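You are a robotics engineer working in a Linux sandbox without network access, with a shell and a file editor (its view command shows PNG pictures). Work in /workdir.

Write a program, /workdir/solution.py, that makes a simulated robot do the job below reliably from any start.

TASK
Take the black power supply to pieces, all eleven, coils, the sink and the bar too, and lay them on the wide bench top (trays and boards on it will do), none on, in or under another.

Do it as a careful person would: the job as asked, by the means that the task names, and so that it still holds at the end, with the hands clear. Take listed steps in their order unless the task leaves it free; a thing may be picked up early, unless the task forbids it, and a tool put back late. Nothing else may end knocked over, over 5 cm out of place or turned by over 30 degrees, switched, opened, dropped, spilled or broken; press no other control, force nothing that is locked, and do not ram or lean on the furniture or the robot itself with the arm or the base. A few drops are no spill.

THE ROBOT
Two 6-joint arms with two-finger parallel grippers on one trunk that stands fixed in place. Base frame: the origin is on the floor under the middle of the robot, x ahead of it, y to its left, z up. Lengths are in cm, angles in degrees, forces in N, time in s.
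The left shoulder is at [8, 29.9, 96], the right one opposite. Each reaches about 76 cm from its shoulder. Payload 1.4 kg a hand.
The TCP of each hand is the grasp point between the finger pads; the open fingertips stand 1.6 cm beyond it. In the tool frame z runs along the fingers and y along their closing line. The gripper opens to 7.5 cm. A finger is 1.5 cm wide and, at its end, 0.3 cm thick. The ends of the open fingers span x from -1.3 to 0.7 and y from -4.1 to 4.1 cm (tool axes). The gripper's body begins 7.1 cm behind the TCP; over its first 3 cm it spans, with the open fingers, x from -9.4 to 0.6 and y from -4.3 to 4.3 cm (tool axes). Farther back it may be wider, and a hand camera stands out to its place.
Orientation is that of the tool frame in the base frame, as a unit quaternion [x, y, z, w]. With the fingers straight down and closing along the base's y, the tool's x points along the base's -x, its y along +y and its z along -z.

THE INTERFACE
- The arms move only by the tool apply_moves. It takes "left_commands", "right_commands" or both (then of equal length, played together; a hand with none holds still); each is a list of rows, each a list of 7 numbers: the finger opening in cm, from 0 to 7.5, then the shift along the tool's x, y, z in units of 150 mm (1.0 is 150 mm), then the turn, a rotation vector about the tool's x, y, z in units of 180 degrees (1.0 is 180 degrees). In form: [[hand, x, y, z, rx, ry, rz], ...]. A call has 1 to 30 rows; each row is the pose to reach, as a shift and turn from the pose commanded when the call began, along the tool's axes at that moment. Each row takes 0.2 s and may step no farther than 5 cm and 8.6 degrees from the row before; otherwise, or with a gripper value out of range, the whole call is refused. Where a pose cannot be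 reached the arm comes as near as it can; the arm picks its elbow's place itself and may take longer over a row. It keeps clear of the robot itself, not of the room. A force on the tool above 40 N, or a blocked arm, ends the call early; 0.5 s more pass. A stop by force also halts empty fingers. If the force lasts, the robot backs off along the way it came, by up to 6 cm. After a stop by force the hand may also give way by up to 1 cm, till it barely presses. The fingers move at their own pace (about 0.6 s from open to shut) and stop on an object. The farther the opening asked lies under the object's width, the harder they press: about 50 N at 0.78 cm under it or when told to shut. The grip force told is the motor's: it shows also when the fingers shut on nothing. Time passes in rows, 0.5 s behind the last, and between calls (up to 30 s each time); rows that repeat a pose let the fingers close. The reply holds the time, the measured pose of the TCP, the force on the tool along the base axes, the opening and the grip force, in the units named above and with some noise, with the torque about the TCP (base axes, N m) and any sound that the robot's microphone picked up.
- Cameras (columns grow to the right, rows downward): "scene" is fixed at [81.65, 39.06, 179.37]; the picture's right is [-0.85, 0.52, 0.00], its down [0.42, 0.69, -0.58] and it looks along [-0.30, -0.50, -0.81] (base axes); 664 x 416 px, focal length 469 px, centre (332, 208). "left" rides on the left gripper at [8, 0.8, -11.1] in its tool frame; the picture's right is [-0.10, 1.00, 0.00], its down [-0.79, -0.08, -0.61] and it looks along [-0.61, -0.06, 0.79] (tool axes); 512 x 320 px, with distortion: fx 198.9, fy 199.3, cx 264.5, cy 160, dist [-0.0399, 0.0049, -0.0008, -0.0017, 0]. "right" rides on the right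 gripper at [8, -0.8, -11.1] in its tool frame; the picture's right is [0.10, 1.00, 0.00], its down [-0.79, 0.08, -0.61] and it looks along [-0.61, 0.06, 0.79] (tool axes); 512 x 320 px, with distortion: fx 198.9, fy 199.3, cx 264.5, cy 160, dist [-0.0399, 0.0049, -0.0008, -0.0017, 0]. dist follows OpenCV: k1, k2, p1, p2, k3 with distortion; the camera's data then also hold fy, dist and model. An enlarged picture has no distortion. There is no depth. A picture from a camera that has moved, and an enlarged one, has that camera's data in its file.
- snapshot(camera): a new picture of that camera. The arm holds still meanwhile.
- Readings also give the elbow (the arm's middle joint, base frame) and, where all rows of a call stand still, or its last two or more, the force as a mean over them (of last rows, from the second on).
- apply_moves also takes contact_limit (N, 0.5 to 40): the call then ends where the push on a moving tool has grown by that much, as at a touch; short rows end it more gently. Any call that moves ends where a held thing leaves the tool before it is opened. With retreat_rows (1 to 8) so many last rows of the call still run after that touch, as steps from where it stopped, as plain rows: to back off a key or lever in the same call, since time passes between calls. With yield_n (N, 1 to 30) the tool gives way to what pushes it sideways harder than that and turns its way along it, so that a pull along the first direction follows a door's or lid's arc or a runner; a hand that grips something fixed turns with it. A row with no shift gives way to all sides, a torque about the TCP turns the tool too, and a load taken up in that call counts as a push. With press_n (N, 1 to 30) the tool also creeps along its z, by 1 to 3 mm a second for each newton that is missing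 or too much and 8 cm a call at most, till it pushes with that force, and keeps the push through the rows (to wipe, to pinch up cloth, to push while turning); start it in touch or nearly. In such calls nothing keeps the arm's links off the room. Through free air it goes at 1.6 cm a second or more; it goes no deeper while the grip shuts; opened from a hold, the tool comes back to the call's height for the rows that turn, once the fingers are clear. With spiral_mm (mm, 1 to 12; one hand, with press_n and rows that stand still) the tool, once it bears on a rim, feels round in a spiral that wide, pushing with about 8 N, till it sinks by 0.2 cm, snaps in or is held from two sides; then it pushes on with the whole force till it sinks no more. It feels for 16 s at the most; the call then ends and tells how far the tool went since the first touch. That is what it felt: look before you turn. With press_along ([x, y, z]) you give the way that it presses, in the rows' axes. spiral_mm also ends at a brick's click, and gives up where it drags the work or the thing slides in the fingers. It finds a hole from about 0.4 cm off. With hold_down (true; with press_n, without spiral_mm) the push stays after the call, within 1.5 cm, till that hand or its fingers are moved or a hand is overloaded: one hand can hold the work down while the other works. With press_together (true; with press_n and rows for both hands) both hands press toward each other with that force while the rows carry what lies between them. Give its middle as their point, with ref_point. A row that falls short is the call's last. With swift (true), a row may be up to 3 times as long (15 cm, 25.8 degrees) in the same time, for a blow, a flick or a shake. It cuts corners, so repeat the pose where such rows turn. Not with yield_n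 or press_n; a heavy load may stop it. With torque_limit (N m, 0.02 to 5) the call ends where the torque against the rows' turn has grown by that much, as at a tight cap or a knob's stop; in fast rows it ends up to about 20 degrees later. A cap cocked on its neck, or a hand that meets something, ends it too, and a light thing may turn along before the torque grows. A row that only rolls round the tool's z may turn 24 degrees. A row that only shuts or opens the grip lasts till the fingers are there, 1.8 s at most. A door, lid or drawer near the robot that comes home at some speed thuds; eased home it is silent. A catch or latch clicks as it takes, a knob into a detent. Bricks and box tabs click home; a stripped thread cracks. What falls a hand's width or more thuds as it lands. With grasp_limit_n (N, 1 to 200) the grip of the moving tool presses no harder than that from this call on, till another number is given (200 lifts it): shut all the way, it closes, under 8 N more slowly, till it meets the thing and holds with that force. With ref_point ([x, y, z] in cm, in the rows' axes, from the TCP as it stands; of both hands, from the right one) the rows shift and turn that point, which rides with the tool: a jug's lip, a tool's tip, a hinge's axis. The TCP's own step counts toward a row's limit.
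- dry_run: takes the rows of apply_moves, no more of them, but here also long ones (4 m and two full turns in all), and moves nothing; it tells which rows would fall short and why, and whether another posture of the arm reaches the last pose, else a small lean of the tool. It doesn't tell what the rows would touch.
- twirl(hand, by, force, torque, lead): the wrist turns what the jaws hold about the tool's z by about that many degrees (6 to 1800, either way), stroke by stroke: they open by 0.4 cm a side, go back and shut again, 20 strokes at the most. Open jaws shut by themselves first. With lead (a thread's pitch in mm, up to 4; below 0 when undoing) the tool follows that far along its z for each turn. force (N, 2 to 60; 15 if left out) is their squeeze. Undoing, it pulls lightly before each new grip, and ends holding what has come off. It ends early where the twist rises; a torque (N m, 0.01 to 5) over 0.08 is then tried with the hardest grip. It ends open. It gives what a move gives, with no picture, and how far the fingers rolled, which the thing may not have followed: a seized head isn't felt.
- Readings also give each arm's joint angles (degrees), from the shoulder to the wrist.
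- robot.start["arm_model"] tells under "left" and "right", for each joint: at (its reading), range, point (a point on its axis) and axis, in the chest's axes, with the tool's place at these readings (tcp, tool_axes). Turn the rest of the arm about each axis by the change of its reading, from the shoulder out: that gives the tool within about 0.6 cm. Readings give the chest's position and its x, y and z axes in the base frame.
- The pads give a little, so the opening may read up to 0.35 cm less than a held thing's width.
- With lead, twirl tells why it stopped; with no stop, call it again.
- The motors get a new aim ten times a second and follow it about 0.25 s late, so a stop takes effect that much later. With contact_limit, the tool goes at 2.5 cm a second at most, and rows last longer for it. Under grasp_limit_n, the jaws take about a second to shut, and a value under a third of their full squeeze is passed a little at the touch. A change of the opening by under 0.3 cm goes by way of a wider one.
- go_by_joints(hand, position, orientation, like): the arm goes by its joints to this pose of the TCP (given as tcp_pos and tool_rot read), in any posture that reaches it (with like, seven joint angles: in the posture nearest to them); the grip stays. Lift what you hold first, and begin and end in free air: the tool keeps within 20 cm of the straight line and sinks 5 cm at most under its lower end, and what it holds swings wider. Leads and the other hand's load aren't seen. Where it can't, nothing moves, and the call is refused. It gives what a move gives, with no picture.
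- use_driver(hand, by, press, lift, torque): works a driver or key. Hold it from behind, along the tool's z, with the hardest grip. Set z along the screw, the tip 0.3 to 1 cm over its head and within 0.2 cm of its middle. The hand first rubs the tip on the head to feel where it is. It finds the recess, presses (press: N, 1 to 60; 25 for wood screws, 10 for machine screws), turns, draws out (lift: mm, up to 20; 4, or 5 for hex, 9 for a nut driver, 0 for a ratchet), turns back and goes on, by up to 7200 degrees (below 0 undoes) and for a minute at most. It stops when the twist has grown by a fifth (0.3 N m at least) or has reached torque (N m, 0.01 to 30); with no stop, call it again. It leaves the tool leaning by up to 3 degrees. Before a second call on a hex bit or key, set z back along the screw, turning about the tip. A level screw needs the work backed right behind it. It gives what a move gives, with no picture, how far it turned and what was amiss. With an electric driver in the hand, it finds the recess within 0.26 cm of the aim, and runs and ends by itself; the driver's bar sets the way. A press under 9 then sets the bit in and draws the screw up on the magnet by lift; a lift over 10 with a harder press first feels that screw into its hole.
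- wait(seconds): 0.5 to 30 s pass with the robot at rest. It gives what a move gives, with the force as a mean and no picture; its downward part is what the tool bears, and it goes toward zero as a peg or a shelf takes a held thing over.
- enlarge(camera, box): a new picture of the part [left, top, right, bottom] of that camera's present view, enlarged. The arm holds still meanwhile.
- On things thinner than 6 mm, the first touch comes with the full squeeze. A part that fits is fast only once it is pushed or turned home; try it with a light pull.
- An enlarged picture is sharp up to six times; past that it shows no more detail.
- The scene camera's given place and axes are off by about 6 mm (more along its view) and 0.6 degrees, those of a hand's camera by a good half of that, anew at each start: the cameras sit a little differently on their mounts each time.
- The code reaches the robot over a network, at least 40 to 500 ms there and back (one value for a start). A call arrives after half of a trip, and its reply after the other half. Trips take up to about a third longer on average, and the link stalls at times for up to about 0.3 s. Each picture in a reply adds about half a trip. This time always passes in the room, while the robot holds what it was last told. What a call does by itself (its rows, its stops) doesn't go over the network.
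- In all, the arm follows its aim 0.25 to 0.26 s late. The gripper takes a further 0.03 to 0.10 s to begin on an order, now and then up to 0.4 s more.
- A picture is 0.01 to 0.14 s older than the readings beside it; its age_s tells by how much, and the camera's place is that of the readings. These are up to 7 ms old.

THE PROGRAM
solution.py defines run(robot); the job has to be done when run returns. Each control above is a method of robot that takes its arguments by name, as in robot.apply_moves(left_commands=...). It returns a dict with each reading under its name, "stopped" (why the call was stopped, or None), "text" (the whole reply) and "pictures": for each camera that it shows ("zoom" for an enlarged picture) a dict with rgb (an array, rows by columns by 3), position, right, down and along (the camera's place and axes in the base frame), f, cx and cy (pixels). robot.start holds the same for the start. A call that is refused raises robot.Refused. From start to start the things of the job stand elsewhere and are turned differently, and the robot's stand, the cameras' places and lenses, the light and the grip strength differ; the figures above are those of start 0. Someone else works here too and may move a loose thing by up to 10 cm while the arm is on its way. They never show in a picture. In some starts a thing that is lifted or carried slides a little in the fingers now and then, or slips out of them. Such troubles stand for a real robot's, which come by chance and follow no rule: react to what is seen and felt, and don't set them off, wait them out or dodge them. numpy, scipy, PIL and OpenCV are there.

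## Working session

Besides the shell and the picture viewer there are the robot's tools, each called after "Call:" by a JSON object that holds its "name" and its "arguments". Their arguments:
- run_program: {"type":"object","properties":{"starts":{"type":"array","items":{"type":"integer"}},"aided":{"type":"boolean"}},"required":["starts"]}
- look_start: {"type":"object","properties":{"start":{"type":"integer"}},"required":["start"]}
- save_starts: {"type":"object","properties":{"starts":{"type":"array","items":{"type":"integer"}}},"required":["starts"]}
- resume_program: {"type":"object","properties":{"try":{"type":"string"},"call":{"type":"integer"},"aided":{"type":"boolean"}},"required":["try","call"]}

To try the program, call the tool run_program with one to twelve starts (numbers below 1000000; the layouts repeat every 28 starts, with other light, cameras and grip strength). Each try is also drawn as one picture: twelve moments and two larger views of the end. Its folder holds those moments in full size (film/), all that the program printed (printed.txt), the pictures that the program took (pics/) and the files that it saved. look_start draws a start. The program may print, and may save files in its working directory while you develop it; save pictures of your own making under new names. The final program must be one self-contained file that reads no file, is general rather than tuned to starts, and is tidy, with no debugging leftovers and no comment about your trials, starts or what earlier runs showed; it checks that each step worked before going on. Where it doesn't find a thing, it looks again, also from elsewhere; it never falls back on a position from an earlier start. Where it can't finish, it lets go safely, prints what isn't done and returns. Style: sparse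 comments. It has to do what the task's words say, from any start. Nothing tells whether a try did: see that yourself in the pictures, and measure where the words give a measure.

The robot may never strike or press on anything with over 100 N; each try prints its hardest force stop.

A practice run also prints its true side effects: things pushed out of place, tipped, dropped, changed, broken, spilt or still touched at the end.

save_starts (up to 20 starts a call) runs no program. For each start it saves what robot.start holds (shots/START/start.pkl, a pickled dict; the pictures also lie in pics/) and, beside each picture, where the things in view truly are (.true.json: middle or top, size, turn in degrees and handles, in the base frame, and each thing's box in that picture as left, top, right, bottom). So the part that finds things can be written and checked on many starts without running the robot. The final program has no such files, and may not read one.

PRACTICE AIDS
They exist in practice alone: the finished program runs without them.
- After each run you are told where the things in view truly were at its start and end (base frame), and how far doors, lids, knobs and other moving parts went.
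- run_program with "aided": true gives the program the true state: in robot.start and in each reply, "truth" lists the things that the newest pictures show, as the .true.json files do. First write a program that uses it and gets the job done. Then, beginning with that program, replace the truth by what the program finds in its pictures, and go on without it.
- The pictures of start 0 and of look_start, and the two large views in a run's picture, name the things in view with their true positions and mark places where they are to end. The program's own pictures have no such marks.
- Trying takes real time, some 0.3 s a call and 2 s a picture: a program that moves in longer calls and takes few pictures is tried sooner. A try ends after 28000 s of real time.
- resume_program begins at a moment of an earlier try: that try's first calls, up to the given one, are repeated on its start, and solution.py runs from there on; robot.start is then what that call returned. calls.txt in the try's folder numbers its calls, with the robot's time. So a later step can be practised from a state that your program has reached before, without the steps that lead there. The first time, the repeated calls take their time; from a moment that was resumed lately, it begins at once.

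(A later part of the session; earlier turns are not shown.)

```bash
cd /workdir && cat src/c_search.py; sed -n '/^HOOD_TOP/,/^def match_hood/p' src/b_vision.py | head -90
```

```text
# Colours against the bench's, as logarithms: lightness, red over green, yellow over blue.
BLACK, GREY, SILVER, BROWN = (-1.35, 0, -0.07), (-0.7, 0, -0.02), (-0.35, 0.02, 0.02), (-0.8, 0.08, 0.1)
BEIGE, YELLOW, RUST = (-0.4, 0.05, 0.18), (-0.5, 0.08, 0.72), (-1.0, 0.4, 0.85)
MUSTARD, BRASS = (-0.7, 0.12, 0.45), [(-0.6, 0.26, 1.0), (-1.5, 0.3, 0.9), (-0.2, 0.12, 0.6)]
SHADE = [(-0.25, 0.01, 0.04), (-0.6, 0.03, 0.09)]
TONE_STEP, TONE_BINS = np.array([0.2, 0.03, 0.05]), (16, 32, 32)


def likeness(tone, colours):
    total = 0
    for colour in colours:
        spread = np.array([0.33, 0.035, 0.05]) + np.abs(colour) * [0, 0.2, 0.1]
        total += np.exp(-0.5 * (((tone - colour) / spread) ** 2).sum(-1)) * (TONE_STEP / spread).prod() / 15.7
    return total / len(colours)


class Body:
    """A piece as coloured boxes, given at its seat in the supply, with points on its faces and edges."""

    def __init__(self, boxes, *colours):
        self.seat = corners(bounds(boxes)).mean(0)
        self.parts = [corners(b) - self.seat for b in boxes]
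        self.hull = corners(bounds(boxes)) - self.seat
        self.colours = colours + colours[-1:] * (len(boxes) - len(colours))
        self.size = box_axes(self.hull)[1]
        spacing = np.sqrt(self.size @ np.roll(self.size, 1) / 60)
        skin, rims, axes = [], [], np.eye(3)
        for part, box in enumerate(self.parts):
            size, middle = box_axes(box)[1], box.mean(0)
            n = np.maximum(np.round(size / spacing), 1).astype(int)
            cells = lattice(*[(-half, half, m) for half, m in zip(size * (n - 1) / n / 2, n)])
            for k, s in itertools.product(range(3), (-1, 1)):
                i, j = (k + 1) % 3, (k + 2) % 3
                for p in middle + np.unique(cells * (1 - axes[k]), axis=0) + s * axes[k] * size / 2:
                    if box_distance(p + 0.03 * s * axes[k], self.parts) > 0:
                        skin.append((p, s * axes[k] * (size / n)[[i, j]].prod(), part))
                for t, a in itertools.product((-1, 1), np.unique(cells[:, k])):
                    p = middle + a * axes[k] + (s * axes[i] + t * axes[j]) * size / 2
                    rims.append((p, axes[k] * size / n, s * axes[i], t * axes[j]))
        self.skin, self.normals, self.part = map(np.array, zip(*skin))
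        self.rim, self.along, *self.sides = np.swapaxes(rims, 0, 1)
        self.inner = np.vstack([box.mean(0) + np.maximum(box_axes(box)[1] / 2 - 0.45, 0) * lattice(*[(-1, 1, 4)] * 3)
                                for box in self.parts[:3]])

    def parts_in(self, box):
        return [part @ box_axes(box)[0] + box.mean(0) for part in self.parts]


BODIES = {name: Body([(x - 0.58, x + 0.58, y - 0.58, y + 0.58, 8.5, 10)], BRASS) for name, (x, y) in SCREWS.items()}
BODIES.update({
    "hood": Body([(-7.5, 7.5, -7, 7, 8.3, 8.4), (-7.5, -7.4, -7, 7, 0.3, 8.3), (7.4, 7.5, -7, 7, 0.3, 8.3),
                  (-1.6, 1.6, -0.12, 0.12, 8.4, 10.6)], [BLACK]),
    "fan": Body(PIECES["fan"], [BLACK]),
    "bar": Body(PIECES["bar"], [BROWN]),
    "sink": Body(PIECES["sink"], [SILVER, GREY, GREY, BLACK]),
    "coils": Body(PIECES["coils"][:1], [BEIGE, YELLOW, YELLOW, RUST]),
    "second coil": Body(PIECES["coils"][1:], [BEIGE, YELLOW, YELLOW, RUST]),
    "core": Body(PIECES["core"], [BROWN]),
    "board": Body(PIECES["board"] + [(x - 0.8, x + 0.8, y - 0.8, y + 0.8, 1, 4.4) for x, y in CAPS],
                  [MUSTARD], [BLACK, YELLOW], [YELLOW], [BLACK]),
})
PAIR = Body(PIECES["coils"], BODIES["coils"].colours[0])
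PAIR.part[:] = 0


def halves(pair):
    half = (pair[2] - pair[0]) / 2
    return [pair - np.outer([0, 0, 1, 1] * 2, half), pair + np.outer([1, 1, 0, 0] * 2, half)]


def log_colours(cam):
    rgb = cam.pic["rgb"].astype(np.float32)
    return np.log(cv2.resize(rgb, None, fx=0.5, fy=0.5, interpolation=cv2.INTER_AREA) + 12)


def cast(cam, boxes):
    """For the picture at half its size: the rays, their depth, and which box each meets (-1: the bench)."""
    rays = cam.ray(np.dstack(np.indices(np.array(cam.pic["rgb"].shape[:2]) // 2)[::-1]) * 2 + 0.5)
    depth = (BENCH_Z - cam.c[2]) / np.minimum(rays[..., 2], -0.01)
    shown = np.full(depth.shape, -1)
    for i, box in enumerate(boxes):
        axes, size = box_axes(box)
        d, c = rays @ axes.T + 1e-9, axes @ (box.mean(0) - cam.c)
        near, far = (c / d - np.abs(size / 2 / d)).max(2), (c / d + np.abs(size / 2 / d)).min(2)
        hit = (0 < near) & (near < far) & (near < depth)
        depth[hit], shown[hit] = near[hit], i
    return rays, depth, shown


def change(cam, boxes, past):
    """How each pixel on the boxes differs from earlier pictures (inf: not known), in all and shadows aside; its box."""
    rays, depth, shown = cast(cam, boxes)
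    points, now = cam.c + rays * depth[..., None], log_colours(cam)
    light = now.mean(2)
    noise = 0.01 + 0.25 * (cv2.blur(light ** 2, (5, 5)) - cv2.blur(light, (5, 5)) ** 2)
    least = np.full((2, *depth.shape), np.inf)
    alike = [(old, then) for old, then in past if unit(old.c - then[0].mean(0)) @ unit(cam.c - then[0].mean(0)) > 0.93]
    for old, then in alike[:-3][:1] + alike[-3:]:
        u = (old.project(points) / 2 - 0.25).astype(np.float32)
        farthest = cv2.remap(cv2.dilate(cast(old, then)[1], np.ones((3, 3))), u, None, cv2.INTER_NEAREST)
        known = (shown >= 0) & ((points - old.c) @ old.R[2] < farthest + 0.3)
        if known.sum() > 500:
            image = log_colours(old)
            now_as_then = now + np.median((cv2.remap(image, u, None, cv2.INTER_LINEAR) - now)[known], 0)
            for shift in lattice((-1.5, 1.5, 7), (-1.5, 1.5, 7)).astype(np.float32):
                d = cv2.remap(image, u + shift, None, cv2.INTER_LINEAR) - now_as_then
                darker, hue = d.mean(2), d[..., 0] - d[..., 2]
                shade = darker.clip(0, 0.8)
                miss = [cv2.blur(v ** 2 + 2 * (np.abs(hue) - k).clip(0) ** 2, (5, 5))
                        for v, k in ((darker, 0), (darker - shade, 0.2 * shade))]
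                least = np.where(known, np.minimum(least, miss / noise), least)
    return *np.sqrt(np.abs(least)), shown


class View:
    """A picture weighed pixel by pixel: does it look more like the body than like the known thing it should show?"""

    def __init__(self, cam, body, fixed, loose, seat, past, bench):
        self.cam = cam
        rgb, (rays, self.depth, shown) = log_colours(cam), cast(cam, fixed + loose)
        bare, clutter, fingers = -1, -2, -3
        shown[(shown == bare) & bench.at(bench.clutter(fixed[0]), cam.c + rays * self.depth[..., None])] = clutter
        across, down = np.moveaxis(rays @ cam.R[:2].T, 2, 0)
        shown[(down > -0.05) & (np.abs(np.abs(across) - 0.28 - 0.5 * down) < 0.08 + 0.5 * down)] = fingers
        self.depth[shown == fingers] = 0

        # What looks as it did earlier is not the body, unless it is the body in its seat.
        differs, unlike, box = change(cam, fixed + seat, past)
        self.differs = differs  # DEV
        in_seat, same = box >= len(fixed), np.clip(2 * (1.1 - differs), 0, 1)
        other = np.interp(differs, (1.1, 2.1), (0, 0.3)) + np.interp(unlike, (1.1, 5), (0, 0.5))
        other *= np.isfinite(differs)
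        self.edges = edge_maps(cam.pic, 1)
        self.edges *= cv2.resize(cv2.erode(same * ~in_seat, np.ones((3, 3))), None, fx=2, fy=2) < 0.5

        rgb = cv2.morphologyEx(rgb, cv2.MORPH_OPEN, np.ones((3, 3)))
        white = np.percentile(rgb[shown == bare if np.sum(shown == bare) > 300 else shown > fingers], 65, 0)
        tone = (rgb - white) @ [[1 / 3, 1, 0.5], [1 / 3, -1, 0.5], [1 / 3, 0, -1]]
        bins = np.ravel_multi_index((tone / TONE_STEP + [12, 10, 7]).astype(int).T, TONE_BINS, mode="clip").T
        usual, trust = 0.8 * likeness(tone, SHADE) * (shown == bare), np.where(in_seat | (other > 0.25), 0.02, 1)
        for label in np.unique(shown):
            counts = np.bincount(bins[shown == label], trust[shown == label], np.prod(TONE_BINS)).reshape(TONE_BINS)
            near = cv2.dilate((shown == label).astype(np.uint8), np.ones((11, 11) if label >= len(fixed) else (5, 5)))
            usual = np.maximum(usual, near * gaussian_filter(counts / counts.sum(), 1.0).ravel()[bins])
        odds = [np.log((likeness(tone, colours) + 1e-4) / (usual + 1e-4)) for colours in body.colours]
        odds = np.clip(np.array(odds) + 0.7, -1.2, np.where((shown == clutter) | (shown >= len(fixed)), 0, 2))
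        self.odds = odds + np.where(in_seat, same * (1.5 - odds), same * (-1.2 - odds) + other * (2 - odds))

    def lookup(self, points):
        """Rows, columns, whether the points show, and the points in the camera's axes."""
        v = (points - self.cam.c) @ self.cam.R.T
        u = self.cam.f * v[..., :2] / np.maximum(v[..., 2:], 0.5) + self.cam.centre + 0.5
        inside = self.cam.inside(u, 1)
        column, row = np.moveaxis((u * inside[..., None]).astype(np.int32), -1, 0)
        return row, column, inside & (v[..., 2] < self.depth[row // 2, column // 2] + 0.5), v

    def score(self, body, R, t, edges=True):
        eye = mv(tr(R), self.cam.c - t)
        row, column, shows, _ = self.lookup(body.skin @ tr(R) + t[:, None])
        facing = np.maximum(eye @ body.normals.T - (body.skin * body.normals).sum(1), 0) / norm(eye)[:, None]
        total = (np.where(shows, self.odds[body.part, row // 2, column // 2], -0.3) * facing).sum(1)
        total /= norm(body.normals).sum() / 4
        if edges:
            row, column, shows, v = self.lookup(body.rim @ tr(R) + t[:, None])
            d = body.along @ tr(self.cam.R @ R)
            d = d[..., :2] - v[..., :2] * d[..., 2:] / v[..., 2:]
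            direction = np.round(np.arctan2(d[..., 1], d[..., 0]) / np.pi * 8 + 4).astype(int) % 8
            shows &= np.not_equal(*[eye @ side.T > (body.rim * side).sum(1) for side in body.sides])
            total += ((self.edges[direction, row, column] - 0.15) * shows * norm(d)).sum(1) / norm(body.along).sum() * 3
        return total


class Field:
    """Distances to the bench and the solids on it, about a centre."""

    def __init__(self, solids, centre, span):
        n = int(4 * span) + 1
        self.grid = lattice((-span, span, n), (-span, span, n), (0, 20, 41)) + [*centre[:2], BENCH_Z]
        self.gaps = box_distance(self.grid, solids).reshape(n, n, 41).swapaxes(0, 1)

    def at(self, points):
        gaps = map_coordinates(self.gaps, np.moveaxis(points - self.grid[0], -1, 0) * 2, order=1, mode="nearest")
        return np.minimum(gaps, points[..., 2] - BENCH_Z)

    def sunk(self, inner):
        """The share of a body's inner points that lie in something solid."""
        return np.clip(1 - self.at(inner) / 0.3, 0, 1).mean(-1)


def search(body, views, solids, centre, reach, play, twins=False):
    """Score and box of the body's likeliest resting pose near the centre. With twins, it leaves room for another."""
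    rng, field = np.random.default_rng(0), Field(solids, centre, reach + np.ceil(body.size.max() / 2))

    def score(R, t, edges=True):
        # t holds the place, then a small shift for the error of each view.
        seen = [view.score(body, R, t[:, 0] + t[:, k], edges) - 0.4 * norm(t[:, k] / play) ** 2
                for k, view in enumerate(views, 1)]
        gap = field.at(np.vstack([body.skin, *body.parts]) @ tr(R) + t[:, :1]).min(1)
        sunk = field.sunk(body.inner @ tr(R) + t[:, :1])
        tilt = np.arccos(np.minimum(np.abs(R[:, 2]).max(1), 1))
        unlikely = np.maximum(0.25 * (gap - 0.3), -gap - 0.3).clip(0) + 2 * sunk + 0.4 * np.minimum(tilt, 0.25)
        return np.mean(seen, 0) - unlikely

    def together(R, t, scores):
        inner = body.inner @ tr(R[:, 0]) + t[:, 0, :1] - t[:, 1, :1]
        overlap = np.clip((body.size / 2 - np.abs(inner @ R[:, 1])).min(2) + 0.2, 0, 0.5).mean(1)
        return scores.max(1) + np.maximum(scores.min(1) - 8 * overlap, 0.2)

    def climb(R, t, merit, count, rounds, stride):
        best = merit(R, t)
        order = np.argsort(-best)[:count]
        R, t, best = R[order], t[order], best[order]
        spread = np.c_[[0.3 + body.size.max() / 8] + [0.5 * play * (stride < 0.5)] * len(views)]
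        for _ in range(rounds):
            scale = stride * rng.random(R.shape[:-2] + (1,))
            S = from_rv((rng.normal(0, 30, R.shape[:-1]) * scale).reshape(-1, 3)).reshape(R.shape) @ R
            s = t + rng.normal(0, 1, t.shape) * scale[..., None] * spread
            new = merit(S, s)
            better = new > best
            R[better], t[better], best[better] = S[better], s[better], new[better]
        return R, t

    grid, support = field.grid, field.at(field.grid)
    places = grid[(support > 0.2) & (support < body.size.max() / 2 + 0.5) & (norm((grid - centre)[:, :2]) < reach)]
    votes = 0
    for view in views:
        row, column, shows, _ = view.lookup(places)
        blur = int(np.median(body.size) * view.cam.f / norm(view.cam.c - centre) / 3) + 1
        votes += np.where(shows, cv2.blur(view.odds.max(0), (blur, blur))[row // 2, column // 2], -0.3)
    chance = np.exp(votes / (0.25 + body.size.max() / 8))
    t = np.zeros((2400, len(views) + 1, 3))
    t[:, 0] = rng.choice(places, len(t), p=chance / chance.sum())
    R = Rotation.random(len(t), rng).as_matrix()
    R[::2] = rz(rng.uniform(0, 360, len(t) // 2)) @ rng.choice(Rotation.create_group("O").as_matrix(), len(t) // 2)
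    R[::4] = rz(rng.uniform(0, 360, len(t) // 4))
    for stage in ((2400, 2, 1), (600, 8, 0.7)):
        R, t = climb(R, t, lambda R, t: score(R, t, False), *stage)
    if twins:
        pairs = rng.integers(len(R), size=(40000, 2))
        pairs = pairs[np.argsort(-together(R[pairs], t[pairs], score(R, t)[pairs]))[:150]]
        R, t = R[pairs], t[pairs]
    for stage in ((200, 24, 0.45), (60, 60, 0.25), (16, 100, 0.1)):
        R, t = climb(R, t, (lambda R, t: together(R, t, np.c_[score(R[:, 0], t[:, 0]), score(R[:, 1], t[:, 1])]))
                     if twins else score, *stage)
    R, t = (R[0], t[0]) if twins else (R, t)
    best = score(R, t)
    return best.max(), body.hull @ R[best.argmax()].T + t[best.argmax(), 0]


def search_coils(views, solids, centre, reach, play):
    """One of two stray coils, which may still lie side by side."""
    score, box = search(BODIES["coils"], views, solids, centre, reach, play, True)
    together, pair = search(PAIR, views, solids, centre, reach, play)
    print('pair %.2f %.2f' % (score, together))  # DEV
    return (together, halves(pair)[0]) if together > 0.85 * score else (score, box)


def search_hood(cams, centre):
    """Finds the hood by its labels, however it is tilted: a score and its box."""
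    rng, top, found = np.random.default_rng(0), HOOD_TOP * UP, []
    for cam, tilt in itertools.product(cams, lattice((-28, 28, 3), (-28, 28, 3), (0, 0, 1))):
        image, T = brightness(cam.pic), from_rv(tilt)
        start = cam.into(T, np.r_[centre[:2], BENCH_Z + 3 * tilt.any()] + top - T @ top)
        best = match_hood(start, image, 14, range(0, 360, 10), 0.4)
        for _ in range(120):
            T = from_rv(rng.normal(0, (5, 5, 2)))
            new = match_hood(best[1].into(T, top - T @ top + rng.normal(0, 0.8) * UP), image, 1.5, [0], 0.2)
            best = max(best, new, key=lambda match: match[0])
        seen, fits, _ = fit_hood(best[1], image, np.diag([4, 4, 4, 10, 10, 10]) ** 2)
        found.append((fits.mean(), (corners(HOOD) - seen.c) @ seen.R.T @ cam.R + cam.c))
    return max(found, key=lambda f: f[0])
HOOD_TOP = 8.4
RATING = (-6.7, -2.08, -5.5, -1.28)
SCRAP = (2.16, 6.22, 3.29, 4.74)
LABELS = outline(*RATING, HOOD_TOP, -1) + outline(*SCRAP, HOOD_TOP, -1)
LABEL_EDGES, HOOD_EDGES = dots(LABELS), dots(LABELS + outline(-7.5, 7.5, -7, 7, HOOD_TOP, 1))
HOOD = (-7.5, 7.5, -7, 7, 0.3, 10.6)
SHELL = (-7.5, 7.5, -7, 7, 0, HOOD_TOP)
SCREWS = {"near screw": (5.0, -6.2), "far screw": (-5.0, 6.2)}
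CHASSIS = [(-7.25, 7.25, -7, 7, 0, 0.2), (-7.25, 7.25, 6.8, 7, 0, 8.25), (1.1, 7.25, -7, -6.8, 0, 8.25),
           (-7.25, 1.1, -7, -6.8, 0, 1), (4.2, 5.8, -6.8, -5.6, 8.05, 8.25), (-5.8, -4.2, 5.6, 6.8, 8.05, 8.25)]
PIECES = {
    "fan": [(-6.9, 0.9, -6.65, -4.35, 0.2, 8.15)],
    "bar": [(2.35, 6.25, -4.7, -2.5, 5.1, 6.5)],
    "sink": [(3.6, 4.8, -0.6, 4.6, 1, 5.8)],
    "coils": [(1.85, 4.25, -5.4, -1.8, 1.4, 5.1), (4.35, 6.75, -5.4, -1.8, 1.4, 5.1)],
    "core": [(2.35, 6.25, -4.7, -2.5, 0.2, 1.4), (2.4, 3.6, -4.7, -2.5, 1.4, 5.1), (5, 6.2, -4.7, -2.5, 1.4, 5.1)],
    "board": [(-6.8, 6.8, -1.4, 5.4, 0.84, 1), (-1.7, 1.7, 1.4, 2.6, 1, 4.1), (-1.3, 1.3, 0.4, 3.6, 1.4, 3.7)],
}
CAPS = [(-5.1, 0.6), (-5.1, 3.4)]
SMALL_CAPS = [(x - 0.28, x + 0.28, y - 0.28, y + 0.28, 1, 2.25)
              for x, y in ((-3, -0.5), (2.6, -0.55), (6, 0), (6, 4.2), (-2.8, 4.4))]


def bounds(boxes):
    b = np.reshape(boxes, (-1, 3, 2))
    return np.c_[b[..., 0].min(0), b[..., 1].max(0)].ravel()


def silhouette(box, c):
    b, edges = np.reshape(box, (3, 2)), []
    facing = np.c_[c < b[:, 0], c > b[:, 1]]
    for k, s, t in np.ndindex(3, 2, 2):
        i, j = (k + 1) % 3, (k + 2) % 3
        if facing[i, s] != facing[j, t]:
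            e = np.zeros((2, 3))
            e[:, k], e[:, i], e[:, j] = b[k], b[i, s], b[j, t]
            edges.append((e[0], e[1], 0))
    return edges


def hidden(points, c, boxes):
    b = np.reshape(boxes, (-1, 1, 3, 2)) + [0.03, -0.03]
    t = (b - points[:, :, None]) / (c - points + 1e-9)[:, :, None]
    return (np.maximum(t.min(-1).max(-1), 0) < t.max(-1).min(-1)).any(0)


def ring(x, y, z, r):
    a = np.linspace(0, 2 * np.pi, 15)
    p = np.c_[x + r * np.cos(a), y + r * np.sin(a), np.full(15, z)]
    return [(p[i], p[i + 1], 0) for i in range(14)]


class Shape:
    """Boxes whose outlines show, further lines on them, and boxes that only hide."""

    def __init__(self, boxes, lines=(), screens=()):
        self.boxes, self.lines, self.screens = list(boxes), list(lines), list(screens)

    def edges(self, c, step=0.25):
        model = dots(sum((silhouette(b, c) for b in self.boxes), self.lines), step)
        shown = ~hidden(model[0], c, self.boxes + self.screens)
        return tuple(v[shown] for v in model)


def open_supply(names):
    shape = Shape(CHASSIS + [b for n in names for b in PIECES[n]])
    if "board" in names:
        shape.lines = [e for x, y in CAPS for e in ring(x, y, 4.4, 0.75)]
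        shape.screens = [(x - 0.9, x + 0.9, y - 0.9, y + 0.9, 1, 4.35) for x, y in CAPS]
    return shape


def edge_maps(pic, spread):
    """Strength of the picture's edges in eight directions, spread by so many pixels."""
    rgb = cv2.GaussianBlur(np.sqrt(pic["rgb"].astype(np.float32) / 255), (0, 0), 1.0)
    gx, gy = cv2.Sobel(rgb, -1, 1, 0) / 8, cv2.Sobel(rgb, -1, 0, 1) / 8
    channel = np.argmax(gx ** 2 + gy ** 2, 2)[..., None]
    gx, gy = (np.take_along_axis(g, channel, 2)[..., 0] for g in (gx, gy))
    strength, angle = np.clip((np.hypot(gx, gy) - 0.008) / 0.02, 0, 1), np.arctan2(gy, gx)
    n, maps = 2 * int(max(spread, 1)) + 1, []
    for a in np.arange(8) * np.pi / 8:
        e = (strength * np.clip(np.cos(2 * (angle - a)) * 4 - 3, 0, 1)).astype(np.float32)
        maps.append(cv2.blur(cv2.dilate(cv2.blur(e, (3, 3)), np.ones((n, n))), (n, n)))
    return np.array(maps) - 0.5 * np.mean(maps, 0)


def match_shape(cam, shape, reach, turns, step):
    """Slides and turns the shape on its level till it fits best; gives the camera in its frame."""
    maps = edge_maps(cam.pic, step * cam.f / norm(cam.c - 4 * UP) / 2)
    span = (-reach, reach, 2 * int(reach / step) + 1)
```

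```bash
cd /workdir; ls; wc -l src/*.py; cat dev/final.sh; cat dev/build.sh
```

```text
dev
pics
runs
shots
solution.py
src
start0
viz
   500 src/a_core.py
   218 src/b_vision.py
    90 src/c_bench.py
   273 src/c_search.py
   974 src/d_job.py
  2055 total
#!/bin/bash
cd /workdir; cat src/*.py | grep -v '# DEV$' > solution.py; python3 - <<'E'
import ast,re,collections
s=open('solution.py').read();t=ast.parse(s)
words=collections.Counter(re.findall(r'[A-Za-z_]\w*',s))
print('once:',[w for w,c in words.items() if c==1 and re.search(r'(def |class |^|self\.)'+w+r'\b *(\(|=|,|:)',s,re.M)])
for i,l in enumerate(s.split('\n'),1):
    if len(l)>120: print(i,len(l),l.strip()[:70])
print(len(s.split('\n')),'lines', re.findall(r'note\(|keep\(|pickle|open\(|DEV',s))
E
python3 -c "import solution"
#!/bin/bash
# usage: build.sh ["python line"]  (development build)
cd /workdir; cat src/*.py dev/hooks2.py > solution.py; echo "$1" >> solution.py; python3 -c "import solution"
```

```bash
cd /workdir; cat src/d_job.py | head -520
```

```text
STEPS = ["far screw", "near screw", "hood", "fan", "bar", "sink", "coils", "second coil", "core", "board"]
# The finger pads' place in the supply's frame, the hand's turn against it, its leans, its opening, the piece's width.
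GRIPS = {
    "fan": ((-3.1, -5.5, 6.3), 0, (15, 20), 4.2, 2.4),
    "bar": ((4.3, -3.6, 6.3), 90, (20, 24), 5.2, 3.8),
    "sink": ((4.2, 2.0, 4.8), 90, (20, 24, 28, 32, 36), 2.5, 1.15),
    "coils": ((4.3, -3.5, 3.8), 90, (20, 24), 6.0, 4.7),
    "core": ((4.3, -3.6, 3.8), 90, (20, 24), 5.2, 3.7),
    "board": ((0, 2.0, 3.1), 90, (22, 26, 30), 4.8, 3.3),
}
# Ways up that clear the tabs of the chassis.
WAYS_OUT = {"coils": [(0, 0.2, 4.3), (0, 0.7, 5.3)], "board": [(0, -1, 4.5)]}
# Where the right hand holds the supply down, from which ways, and how hard.
ON_BOARD = ((5.8, 2, 1.0), (177, 170, 163), 15)
ON_FLOOR = ((4.3, -3.55, 0.2), (154, 160), 22)
HOLDER_ROOM = (0, 22, -16, 9, 0, 1)
TAB = (0, 0, 10.0)
WALL = (2.5, -6.9, 7.7)
CARRY_Z = BENCH_Z + 10.8
SCREW_HOLDS = 850
FOUND = 0.45
# Swing and tilt of the three views that a place is searched from.
SIDES = ((-65, 33), (50, 28), (10, 10))


def carried_points(p, R, load, width):
    """Points of the load and of the lower part of the hand, from the TCP."""
    axes, size = box_axes(load)
    body = load[0] + lattice(*[(0, s, 2 if abs(a[2]) > 0.7 else 7) for a, s in zip(axes, size)]) @ axes
    tool = np.vstack([hand_points(w, 1.5) for w in (width / 2, width + 1.6)]) @ R.T
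    return body - p, np.unique(tool[tool[:, 2] < 11], axis=0)


def grips_on(hull, parts, play):
    """Grips across a thing's faces, some askew: the TCP, the tool's axes, the width, the opening and a merit."""
    grips = []
    for box, k in itertools.product([hull] + parts * (len(parts) > 1), range(3)):
        axes, (width, *size) = (np.roll(v, -k, 0) for v in box_axes(box))
        if width > 6.9:
            continue
        half = np.array(size) / 2
        steps = np.maximum(half[:, None] - [0.1, 0.8, 1.5, 9], 0)
        places = np.array(list(itertools.product(*[np.unique([-s, s]) for s in steps])))
        pads, inset = box.mean(0) + places @ axes[1:], (half - np.abs(places)).min(1)
        solid = box_distance(pads + np.array([[-0.5], [0.5]])[..., None] * width * axes[0], parts).max(0) < 0.2
        for side, skew in lattice((-1, 1, 2), (-40, 40, 5)):
            square = np.c_[np.cross(side * axes[0], axes[1]), side * axes[0], axes[1]]
            Rs = square @ rot(1, range(0, 360, 15)) @ rot(0, skew)
            fine = solid & (inset > min(width / 2 * np.tan(np.radians(abs(skew))), max(half.min() - 0.5, 0.5)))
            for R in Rs[(Rs[:, 2, 2] < -0.1) & (Rs[:, 2, 0] > -0.5)]:
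                opening = play + min(width + abs(skew) / 15, np.abs(axes @ R[:, 1]) @ [width, *size] + abs(skew) / 60)
                merits = (-2.5 * np.exp(-inset / 0.6) - norm((pads - hull.mean(0))[:, :2]) - abs(skew) / 10
                          - 2.5 * (1 + R[2, 2]) - 2 * abs(R[2, 1]))
                grips += [(pad - R @ PAD, R, width, min(opening, 7.5), m) for pad, m in zip(pads[fine], merits[fine])]
    return [np.array(v) for v in zip(*grips)]


class Job:
    def __init__(self, robot):
        self.belief = Filter()
        self.left, self.right = (Arm(robot, name, self.belief) for name in ("left", "right"))
        self.left.other, self.right.other = self.right, self.left
        self.bench = Bench()
        self.turned = dict.fromkeys(SCREWS, 0)
        self.work_pose = self.gap = self.holding = self.pressing = None
        self.loose, self.spotted, self.missing, self.failures = set(), set(), {}, dict.fromkeys(STEPS, 0)
        self.astray, self.past, self.tried, self.set_down = {}, [], [], set()

    @property
    def todo(self):
        return [name for name in STEPS if name not in self.bench.laid and name not in self.missing]

    @property
    def seated(self):
        names = [name for name in self.todo if name not in self.astray]
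        return [name for name in names if name != "second coil" or "coils" in names]

    @property
    def closed(self):
        return "hood" in self.todo

    def world(self, points):
        R, t = self.belief.supply
        return np.asarray(points, float) @ R.T + t

    def grip_pose(self, point, turn, lean, roll=0, part=PAD):
        R = hand(self.belief.x[44] + turn, lean, roll)
        return self.world(point) - R @ part, R

    def known(self):
        unseen = [corners((x - 5, x + 5, y - 5, y + 5, BENCH_Z, BENCH_Z + 4))
                  for name, (x, y, _) in self.missing.items() if name in self.set_down]
        return [self.world(corners(HOOD if self.closed else SHELL)), *self.bench.laid.values(), *unseen]

    def local(self, points):
        R, t = self.belief.supply
        return (points - t) @ R

    def from_supply(self, cam):
        R, t = self.belief.supply
        return cam.into(R.T, -t @ R)

    def in_supply(self, point, within=1):
        return box_distance(point, self.known()[:1]) < within

    def on_bare_bench(self, box):
        middle, foreign = box.mean(0), self.bench.foreign(self.known(), 3)
        shaded = self.in_supply(middle, 7.5) and middle[0] < self.belief.x[42] + 8
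        return on_bench(box) and middle[0] > self.bench.edge + 0.5 and (shaded or not self.bench.at(foreign, middle))

    def seat(self, name):
        return self.world(BODIES[name].hull + BODIES[name].seat)

    def fixed(self):
        parts = [part for name in self.seated for part in BODIES[name].parts_in(self.seat(name))]
        return [self.world(corners(box)) for box in CHASSIS + SMALL_CAPS * ("board" in self.seated)] + parts

    def solids(self):
        return self.fixed() + list(self.bench.laid.values())

    # Looking

    def measure_hand(self, arm):
        for x, y in ((38, 40), (42, 33), (34, 46), (42, 48), (32, 36)):
            arm.travel([x, y * arm.sign, 93], hand(0, 4), 7.5)
            tip = measure_tips(arm, arm.enlarge([160, 80, 384, 220]))
            if tip is not None:
                arm.tip_seen = tip
                return
        raise Trouble("the fingertips cannot be made out")

    def sight(self, arm, reach=4, turn=8):
        """Finds the supply in a new picture and corrects the filter; False where it isn't seen."""
        belief = self.belief
        pic = arm.photo(self.world(corners(SHELL)), 6 + 5 * reach).pic
        cam, image = belief.predict(arm, pic)[0], brightness(pic)
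        turns = np.arange(-turn, turn + 1, 4 if turn < 20 else 6)
        spread = np.diag([1.5, 1.5, 1.5, 4, 4, 4]) ** 2
        if self.closed:
            score, matched = match_hood(cam, image, reach, turns, 0.15 if reach < 8 else 0.3)
            model, tries = HOOD_EDGES, [fit_hood(c, image, spread) for c in (matched, cam)]
        else:
            shape = open_supply([name for name in PIECES if name in self.seated])
            score, matched = match_shape(cam, shape, reach, turns, 0.4 if reach < 8 else 0.7)
            model = shape.edges(matched.c)
            tries = [fit_edges(c, image, model, spread, (10, 6, 3, 2, 2)) for c in (matched, cam)]
        seen, fits, info = max(tries, key=lambda fit: fit[1].sum())
        noise = np.linalg.inv(info + 1e-3 * np.eye(6))
        share = fits.sum() / max(seen.inside(seen.project(model[0])).sum(), 150)
        note('sight', arm.name[0], 'score %.2f share %.2f surprise %.1f' % (score, share, belief.surprise(arm, seen, noise)), seen.c - belief.predict(arm, pic)[0].c); keep(arm, pic, 'sight', seen=(seen.R, seen.c), todo=list(self.todo))  # DEV
        if share < 0.3 or score < 0.28 and share < 0.6:
            return False
        if belief.surprise(arm, seen, noise) > 25:
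            belief.loosen_supply(8, 30)
            if belief.surprise(arm, seen, noise) > 60:
                return False
        belief.update(arm, seen, noise)
        if not self.closed and not self.astray:
            self.past.append((seen, [corners(box) for box in shape.boxes + shape.screens]))
        return True

    def view(self, cam, name, others):
        past = [(self.from_supply(old), [self.world(box) for box in then]) for old, then in self.past]
        loose, body = list(self.bench.laid.values()) + others, BODIES[name]
        return View(cam, body, self.fixed(), loose, body.parts_in(self.seat(name)), past, self.bench)

    def find_supply(self, arm):
        guess = self.belief.x[42:].copy()
        for x, y in ((0, 0), (0, 15), (0, -15), (10, 0), (-10, 0)):
            self.belief.x[42:44] = guess[:2] + [x, y]
            self.belief.loosen_supply(10, 40)
            arm.travel(*arm.viewpoint(self.world(6 * UP), 38), 7.5)
            if self.sight(arm, 24 if self.closed else 15, 180 if self.closed else 48):
                return
        self.belief.x[42:] = guess
        raise Trouble("the supply is not to be seen")

    def look(self, arm, swing=0):
        for _ in range(2):
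            arm.travel(*arm.viewpoint(self.world(5 * UP), 27, swing), 7.5)
            if self.sight(arm):
                return
            self.find_supply(arm)
        raise Trouble("the supply cannot be made out")

    def memorize(self, sides):
        """Pictures of the supply, to tell later where a piece has fallen in it."""
        for side in sides:
            self.left.travel(*self.left.viewpoint(self.world(3 * UP), 36, *side), 7.5)
            self.sight(self.left)

    def survey(self, arm, y, x=None, swing=0):
        x = self.bench.edge + 15 if x is None else max(x, 32)
        arm.travel(*arm.viewpoint(np.array([x, y, BENCH_Z]), 43, swing), 7.5)
        pic = arm.enlarge([0, 0, 512, 320])
        self.bench.add_view(Camera(pic, *arm.camera_pose(pic)), self.known())
        keep(arm, pic, 'survey', known=self.known(), bare=self.bench.bare.copy())  # DEV

    def prepare(self):
        for arm in (self.right, self.left):
            self.measure_hand(arm)
        self.belief.x[42:] = 46, 10, -90
        self.find_supply(self.left)
        for swing in (-40, 0, 40):
            self.look(self.left, swing)
        x, y = self.belief.x[42:44]
        for back, swing in ((4, 0), (10, 50), (18, -50), (26, 50)):
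            if self.bench.edge is None:
                self.survey(self.left, y + 18, x - back, swing)
        if self.bench.edge is None:
            raise Trouble("the bench's edge is not to be seen")
        x = max(self.bench.edge + 10.3, 42)
        y = max(30 - np.sqrt(max(50.3 ** 2 - (x - 6) ** 2, 200)), 2)
        self.survey(self.left, y - 5, x)
        clutter = self.bench.distance(self.bench.seen & ~self.bench.bare & (self.bench.cells[..., 0] > x - 6))
        spots = np.array([(x, y + k) for k in (0, 3, -3, 6, 9, 12)])
        room = self.bench.at(clutter, spots)
        spot = spots[np.argmax(room >= min(8, room.max()))]
        self.work_pose = np.r_[spot, max(self.left.bearing(spot) - 80, -100)]
        cells = self.bench.cells[self.bench.bare & (self.bench.cells[..., 0] > self.bench.edge + 3.5)]
        area = np.sum((cells[:, 1] > spot[1] + 10) & (norm(cells[:, :2] - [6, 30]) < 56)) * Bench.STEP ** 2
        self.gap = np.interp(area, (450, 750), (1.8, 2.8))
        note('area', area, self.gap)  # DEV
        note('edge', self.bench.edge, 'work', self.work_pose, room)  # DEV

    # Handling

    def park(self, arm):
        arm.travel([28, 38 * arm.sign, 100], hand(0, 5))

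    def hover(self, arm, grip, opening):
        """Brings the hand over a grip on the supply, and looks once more from there."""
        p, R = self.grip_pose(*grip)
        p = p + (FREE_AIR - lowest(p, R)) * UP
        arm.travel(p, arm.leaned(p, R), opening)
        before = self.grip_pose(*grip)[0]
        if not self.sight(arm, 3) or norm(self.grip_pose(*grip)[0] - before) > 2:
            raise Trouble("the supply has moved")
        return self.grip_pose(*grip)

    def descend(self, arm, p, R, up=UP):
        arm.move([(p + 3 * up, R)], step=2)
        arm.settle(p + 3 * up, R)
        arm.approach(p, R, step=1, hold=1, contact_limit=15)
        if norm(arm.pose()[0] - p) > 1.1 or arm.settle(p, R) > 0.8:
            note('short by', self.belief.supply[0].T @ (arm.pose()[0] - p), to_rv(arm.pose()[1] @ R.T), arm.get('ft_force'), arm.get('joint angles'), arm.other.get('joint angles')); keep(arm, arm.enlarge([0, 0, 512, 320]), 'short')  # DEV
            raise Trouble("something is in the hand's way")

    def close_on(self, arm, width, slack=0.45):
        arm.grip(0)
        if abs(arm.width - width) > slack:
            raise Trouble("the grip missed")

    def check_hold(self, arm, width, stop):
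        if arm.width < max(width - 0.5, 0.1) or "left the tool" in (stop or ""):
            raise Trouble("it slipped")

    def let_go(self, arm):
        arm.grip(arm.width + 1.6)
        arm.load = None
        arm.rise()

    def choose_grip(self, arms, tip, turns, leans, ways):
        """The most upright grip that can be taken along every way (a turn and a shift)."""
        best = (-np.inf,)
        for rank, arm in enumerate(arms):
            for turn in turns:
                for lean in leans:
                    p, R = self.grip_pose(tip, turn, lean)
                    margin = arm.margin(np.array([p + by for _, by in ways]), np.array([rz(a) @ R for a, _ in ways]))
                    merit = min(margin.min(), 12) - lean / 20 - 4 * rank
                    if margin.min() > 0 and merit > best[0]:
                        best = merit, arm, (tip, turn, lean)
        if len(best) == 1:
            raise Trouble("the supply is out of reach")
        return best[1:]

    def arrange(self):
        """Slides the supply to where both arms can work on it."""
        for _ in range(4):
            self.look(self.left)
            miss = self.work_pose - self.belief.x[42:]
            miss[2] = wrap(miss[2])
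            if norm(miss[:2]) < 2.2 and abs(miss[2]) < 7:
                return
            tip = TAB if self.closed else WALL
            lever = self.world(tip) - self.world(np.zeros(3))
            ways = [(t * miss[2], np.r_[t * miss[:2], 0] + rz(t * miss[2]) @ lever - lever)
                    for t in np.linspace(0, 1, 6)]
            above = [(a, by + 3.5 * UP) for a, by in (ways[0], ways[-1])]
            arm, grip = self.choose_grip([self.left, self.right], tip, range(0, 360, 90 if self.closed else 180),
                                         range(0 if self.closed else 20, 61, 10), ways + above)
            note('slide', arm.name, grip, miss)  # DEV
            if arm is self.right:
                self.park(self.left)
                self.look(arm)
            width = 3.15 if grip[1] % 180 else 0.25
            p, R = self.hover(arm, grip, width + 2)
            self.descend(arm, p, R)
            self.close_on(arm, width)
            relief = (8 if self.closed else 2) * UP
            way = [braced(p + by, rz(a) @ R, arm.sign, relief) for a, by in ways]
            arm.move([(*way[0], 0.6), *way[1:], (p + ways[-1][1], rz(miss[2]) @ R, 0.6)], step=1.2, turn=5, hold=2)
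            there, turned = arm.pose()
            angle = to_rv(turned @ R.T)[2]
            self.belief.x[42:] += np.r_[(there - p + lever - rz(angle) @ lever)[:2], angle]
            self.belief.loosen_supply(2, 6)
            self.let_go(arm)
            if arm is self.right:
                self.park(arm)
        raise Trouble("the supply will not slide")

    def hold_down(self, where):
        self.park(self.left)
        arm, (tip, turns, force) = self.right, where
        self.look(arm, 25)
        turn = max(turns, key=lambda a: min(arm.margin(*self.grip_pose(tip, a, 55, 90, TIP)), 8))
        p, R = self.grip_pose(tip, turn, 55, 90, TIP)
        back = rz(self.belief.x[44] + turn) @ [-5, 0, 3]
        arm.travel(p + back + (FREE_AIR - lowest(p + back, R)) * UP, R, 0)
        arm.move([(p + back, R)], step=2)
        self.holding = "near"
        if not self.sight(arm, 3) or norm(self.grip_pose(tip, turn, 55, 90, TIP)[0] - p) > 2:
            raise Trouble("the supply has moved")
        p, R = self.grip_pose(tip, turn, 55, 90, TIP)
        arm.move([(p + 1.4 * UP, R)], step=1.5)
        arm.settle(p + 1.4 * UP, R, 0.15, 3)
        arm.shift(-1.7 * UP, step=0.5, hold=1)
        touch = arm.pose()[0]
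        for most_give in (6.2, 5):
            self.pressing = [braced(touch - 0.5 * UP, R, arm.sign, -push * UP, most_give) for push in (7, force)]
            stop = arm.move(self.pressing, step=0.7, hold=2)
            if not stop:
                break
        note('held', self.belief.supply[0].T @ (touch - p), self.belief.supply[0].T @ (arm.pose()[0] - p), arm.get('ft_force'), arm.lag())  # DEV
        if stop or norm(arm.pose()[0] - p) > 1.3:
            raise Trouble("the supply is not held down")
        self.holding = where

    def release(self):
        if self.holding:
            arm, self.holding = self.right, None
            p, R = arm.pose()
            back = -6 * R[:, 2] * [1, 1, 0] + 3 * UP
            arm.move([(p + 1.2 * UP, R, 1.0), (p + back, R)], step=1.5)
            self.park(arm)

    def rank_spots(self, arm, p, R, load, width, known, gap, near=False):
        """Turns and places that would set the load (its corners, gripped at p, R) on bare bench, the best first."""
        room, heights = self.bench.room(known), self.bench.heights(self.known())
        body, tool = carried_points(p, R, load, width)
        spots = self.bench.cells[::2, ::2][room[::2, ::2] > 1]
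        spots = spots[(norm(spots[:, :2] - [6, 30 * arm.sign]) < 68) & (norm(spots[:, :2]) > 36)]
        if self.holding or "board" in self.todo[1:]:
            spots = spots[(spots[:, 1] - self.work_pose[1]) * arm.sign > (6 if arm is self.left else 30)]
        options = []
        for turn, tilt in lattice((-150, 150, 31), (0, 12, 2 if gap < 2.3 else 1)):
            T = rz(turn) @ from_rv(-tilt * R[:, 1])
            outline = body @ T.T
            gaps = self.bench.at(room, spots[:, None] + outline).min(1)
            fall = np.clip(outline[:, 2].min() - (tool @ T[2]).min() + 0.1, 0, 0.6)
            at, gaps = spots[gaps > 1.2] + (fall - outline[:, 2].min()) * UP, gaps[gaps > 1.2]
            points = at[:, None] + tool @ T.T
            clear = (points[..., 2] > np.maximum(self.bench.at(heights, points), BENCH_Z)).all(1)
            at, gaps = at[clear], gaps[clear]
            if len(at):
                margins = arm.margin(at + 2 * UP, np.tile(T @ R, (len(at), 1, 1)))
                aside = norm((at[:, None] + outline)[..., :2] - [self.bench.edge, self.work_pose[1]])
                packing = -aside.max(1) if near else np.minimum(aside.min(1), 50)
                twist = np.abs(turn - arm.bearing(at) + arm.bearing(p))
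                merit = (3 * np.minimum(gaps, gap) + 0.25 * packing + 0.05 * np.minimum(margins, 12)
                         - twist / 120 - tilt / 50 - 3 * fall)
                options += [(m, T, spot) for m, spot in zip(merit[margins > 2], at[margins > 2])]
        return [o[1:] for o in sorted(options, key=lambda o: -o[0])]

    def kept_free(self):
        """A place for the board, the last and the largest piece from inside."""
        if "board" in self.todo[1:]:
            tip, turn, leans, _, width = GRIPS["board"]
            (p, R), load = self.grip_pose(tip, turn, leans[0]), self.seat("board")
            for T, spot in self.rank_spots(self.left, p, R, load, width, self.known(), 2.4, True)[:1]:
                return [spot + (load - p) @ T.T]
        return []

    def carry_way(self, arm, points, spot, S):
        """Poses from where the hand is to above the spot, as low as the things on the way allow."""
        (start, now), heights = arm.pose(), self.bench.heights(self.known())
        rest, t = to_rv(S @ now.T)[2], np.linspace(0, 1, 25)
        ps, Rs = start + t[:, None] * (spot - start) * [1, 1, 0], rz((t - 1) * rest) @ S
        at = ps[:, None] + points @ tr(Rs)
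        floor = np.maximum(self.bench.at(heights, at) + 1.5, BENCH_Z + 3)
        room = np.minimum.accumulate((at[..., 2] - floor).min(1)[::-1])[::-1]
        ps[:, 2] -= np.maximum(np.r_[0, 0, 0, room[:-3]], 0)
        return [(q, arm.leaned(q, T)) for q, T in zip(ps[3::3], Rs[3::3])]

    def choose_spot(self, arm, p, R, load):
        gap = 4 if arm.load == "hood" else self.gap
        pair = arm.load == "coils" and not self.astray
        kept = self.kept_free() if arm is self.left and arm.load != "board" else []
        turns = levelling(load), levelling(load, -R[:, 2])
        for turn, spared in [*itertools.product(turns, (kept, [])), (np.eye(3), [])]:
            S, box = turn @ R, p + (load - p) @ turn.T
            points = np.vstack(carried_points(p, S, box, arm.width)) @ S
            spots = self.rank_spots(arm, p, S, box, arm.width, self.known() + spared, gap, arm.load == "board")
            for T, spot in spots[:600:6]:
                way = self.carry_way(arm, points, spot, T @ S)
                if min(arm.margin(*pose) for pose in way) > 0 and (
                        not pair or self.plan_parting(upright(spot + (box - p) @ T.T), 0.4)):
                    return way, spot, T @ S
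        raise Trouble("there is no room on the bench")

    def lift(self, arm, p, R, load, way, step=0.9):
        """Takes the load along these shifts and on up, above the supply's walls."""
        width, top = arm.width, p + way[-1] * [1, 1, 0] + (CARRY_Z - load[:, 2].min()) * UP
        way = [(p + by, R) for by in way if arm.aim()[0][2] < p[2] + by[2] < top[2]]
        self.check_hold(arm, width, arm.move(way + [(top, arm.leaned(top, R))], step=step))

    def lay(self, arm, p, R, load):
        """Carries what was gripped at p, R to a free spot and sets it down."""
        name, width = arm.load, arm.width
        for attempt in range(3):
            height = arm.aim()[0][2]
            way, spot, S = self.choose_spot(arm, p, R, load)
            note('lay', name, spot, 'turn', to_rv(S @ R.T))  # DEV
            sag = np.clip(arm.lag(), 0, 3) * UP
            way = [(q + sag, T) for q, T in way + [(spot + 2.5 * UP, S)]]
            self.check_hold(arm, width, arm.move(way, step=2.5))
            self.check_hold(arm, width, arm.approach(spot - 0.3 * UP, S, step=0.6, hold=1))
            there, S = arm.pose()
            box = there + (load - p) @ R @ S.T
            note('down', there - spot, arm.get('ft_force'), arm.width)  # DEV
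            if there[2] - spot[2] < 2.2 + attempt:
                self.astray.pop(name, None)
                self.bench.laid[name] = upright(box)
                self.let_go(arm)
                return
            self.bench.laid[f"in the way of the {name} {attempt}"] = box
            top = there + (height - there[2]) * UP
            arm.move([(there + 3 * UP, S), (top, arm.leaned(top, S))], step=1.5)
        raise Trouble("it cannot be set down")

    def register(self, arm, name, box, others, reach):
        """How well the piece shows about this box from where the hand is, and the shift that fits best."""
        view = self.view(arm.photo(box, 35), name, others)
        shifts = lattice((-reach, reach, 21), (-reach, reach, 21), (0, 0, 1))
        scores = view.score(BODIES[name], np.tile(box_axes(box)[0].T, (len(shifts), 1, 1)), box.mean(0) + shifts)
        best = np.argmax(scores - 0.1 * norm(shifts))
        note('register', name, '%.2f' % scores[best], shifts[best]); keep(arm, view.cam.pic, 'register', boxes=BODIES[name].parts_in(box + shifts[best]))  # DEV
        return scores[best], shifts[best]

    def confirm(self, arm, name):
        """Checks that the piece lies where it was put; if not, it counts as astray."""
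        box = self.bench.laid[name]
        arm.travel(*arm.viewpoint(box.mean(0), 22 + BODIES[name].size.max()), 7.5)
        del self.bench.laid[name]
        self.astray[name] = box.mean(0)
        self.set_down.add(name)
        score, shift = self.register(arm, name, box, [], 1.5)
        if score > FOUND:
            self.bench.laid[name] = box + shift / 2
            del self.astray[name]
        else:
            self.failures[name] += 1

    # The steps

    def plan_strokes(self, axis):
        """The lean and the yaws that turn a screw farthest at one stroke."""
        plans = []
        for lean in (15, 25, 35):
            yaws = self.left.bearing(axis) + np.arange(-120, 121, 5)
            R = hand(yaws, lean)
            fine = self.left.margin(axis + 0.5 * UP - R[..., 2], R) > 7
            runs = np.cumsum(~fine)
            yaws = yaws[fine & (runs == runs[24])]
            if len(yaws) > 10:
                plans.append((np.ptp(yaws) - lean, lean, yaws[0], yaws[-1]))
        if not plans:
            raise Trouble("the screw is out of reach")
        return max(plans)[1:]

    def unscrew(self, name):
        arm, head = self.left, np.r_[SCREWS[name], 9.45]
        self.arrange()
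        self.survey(arm, self.work_pose[1] + 28)
        lean, first, last = self.plan_strokes(self.world(head))
        middle = (first + last) / 2
        note('strokes', lean, first, last)  # DEV
        self.descend(arm, *self.hover(arm, (head, middle - self.belief.x[44], lean), 3.2))

        def poses(a, b):
            axis = self.world(head) + min(self.turned[name], 1200) / 360 * 0.08 * UP
            return [(axis - R[:, 2], R) for R in hand(np.linspace(a, b, int(abs(b - a) / 20) + 2)[1:], lean)]

        arm.move(poses(middle, first), turn=25, swift=True)
        give = 0.05
        while self.turned[name] < 2400:
            arm.settle(*poses(first, first)[0], 0.15)
            self.close_on(arm, 1.2, 0.35)
            if arm.move(poses(first, last), turn=25, swift=True):
                raise Trouble("the screw jams")
            self.turned[name] += last - first
            if self.turned[name] > SCREW_HOLDS:
                (p, R), aim = arm.pose(), arm.aim()
                arm.shift(1.1 * UP, step=0.5)
                rise = arm.pose()[0][2] - p[2]
                note('rise', self.turned[name], rise)  # DEV
                if rise > give + 0.27:
                    arm.shift(0.9 * UP, step=0.5)
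                    note('rise more', arm.pose()[0][2] - p[2] - rise)  # DEV
                    if arm.pose()[0][2] - p[2] > rise + 0.4:
                        break
                give = min(give, rise)
                arm.move([aim], step=0.5)
            arm.grip(3.2)
            arm.move(poses(last, first), turn=25, swift=True)
        else:
            raise Trouble("the screw does not come out")
```

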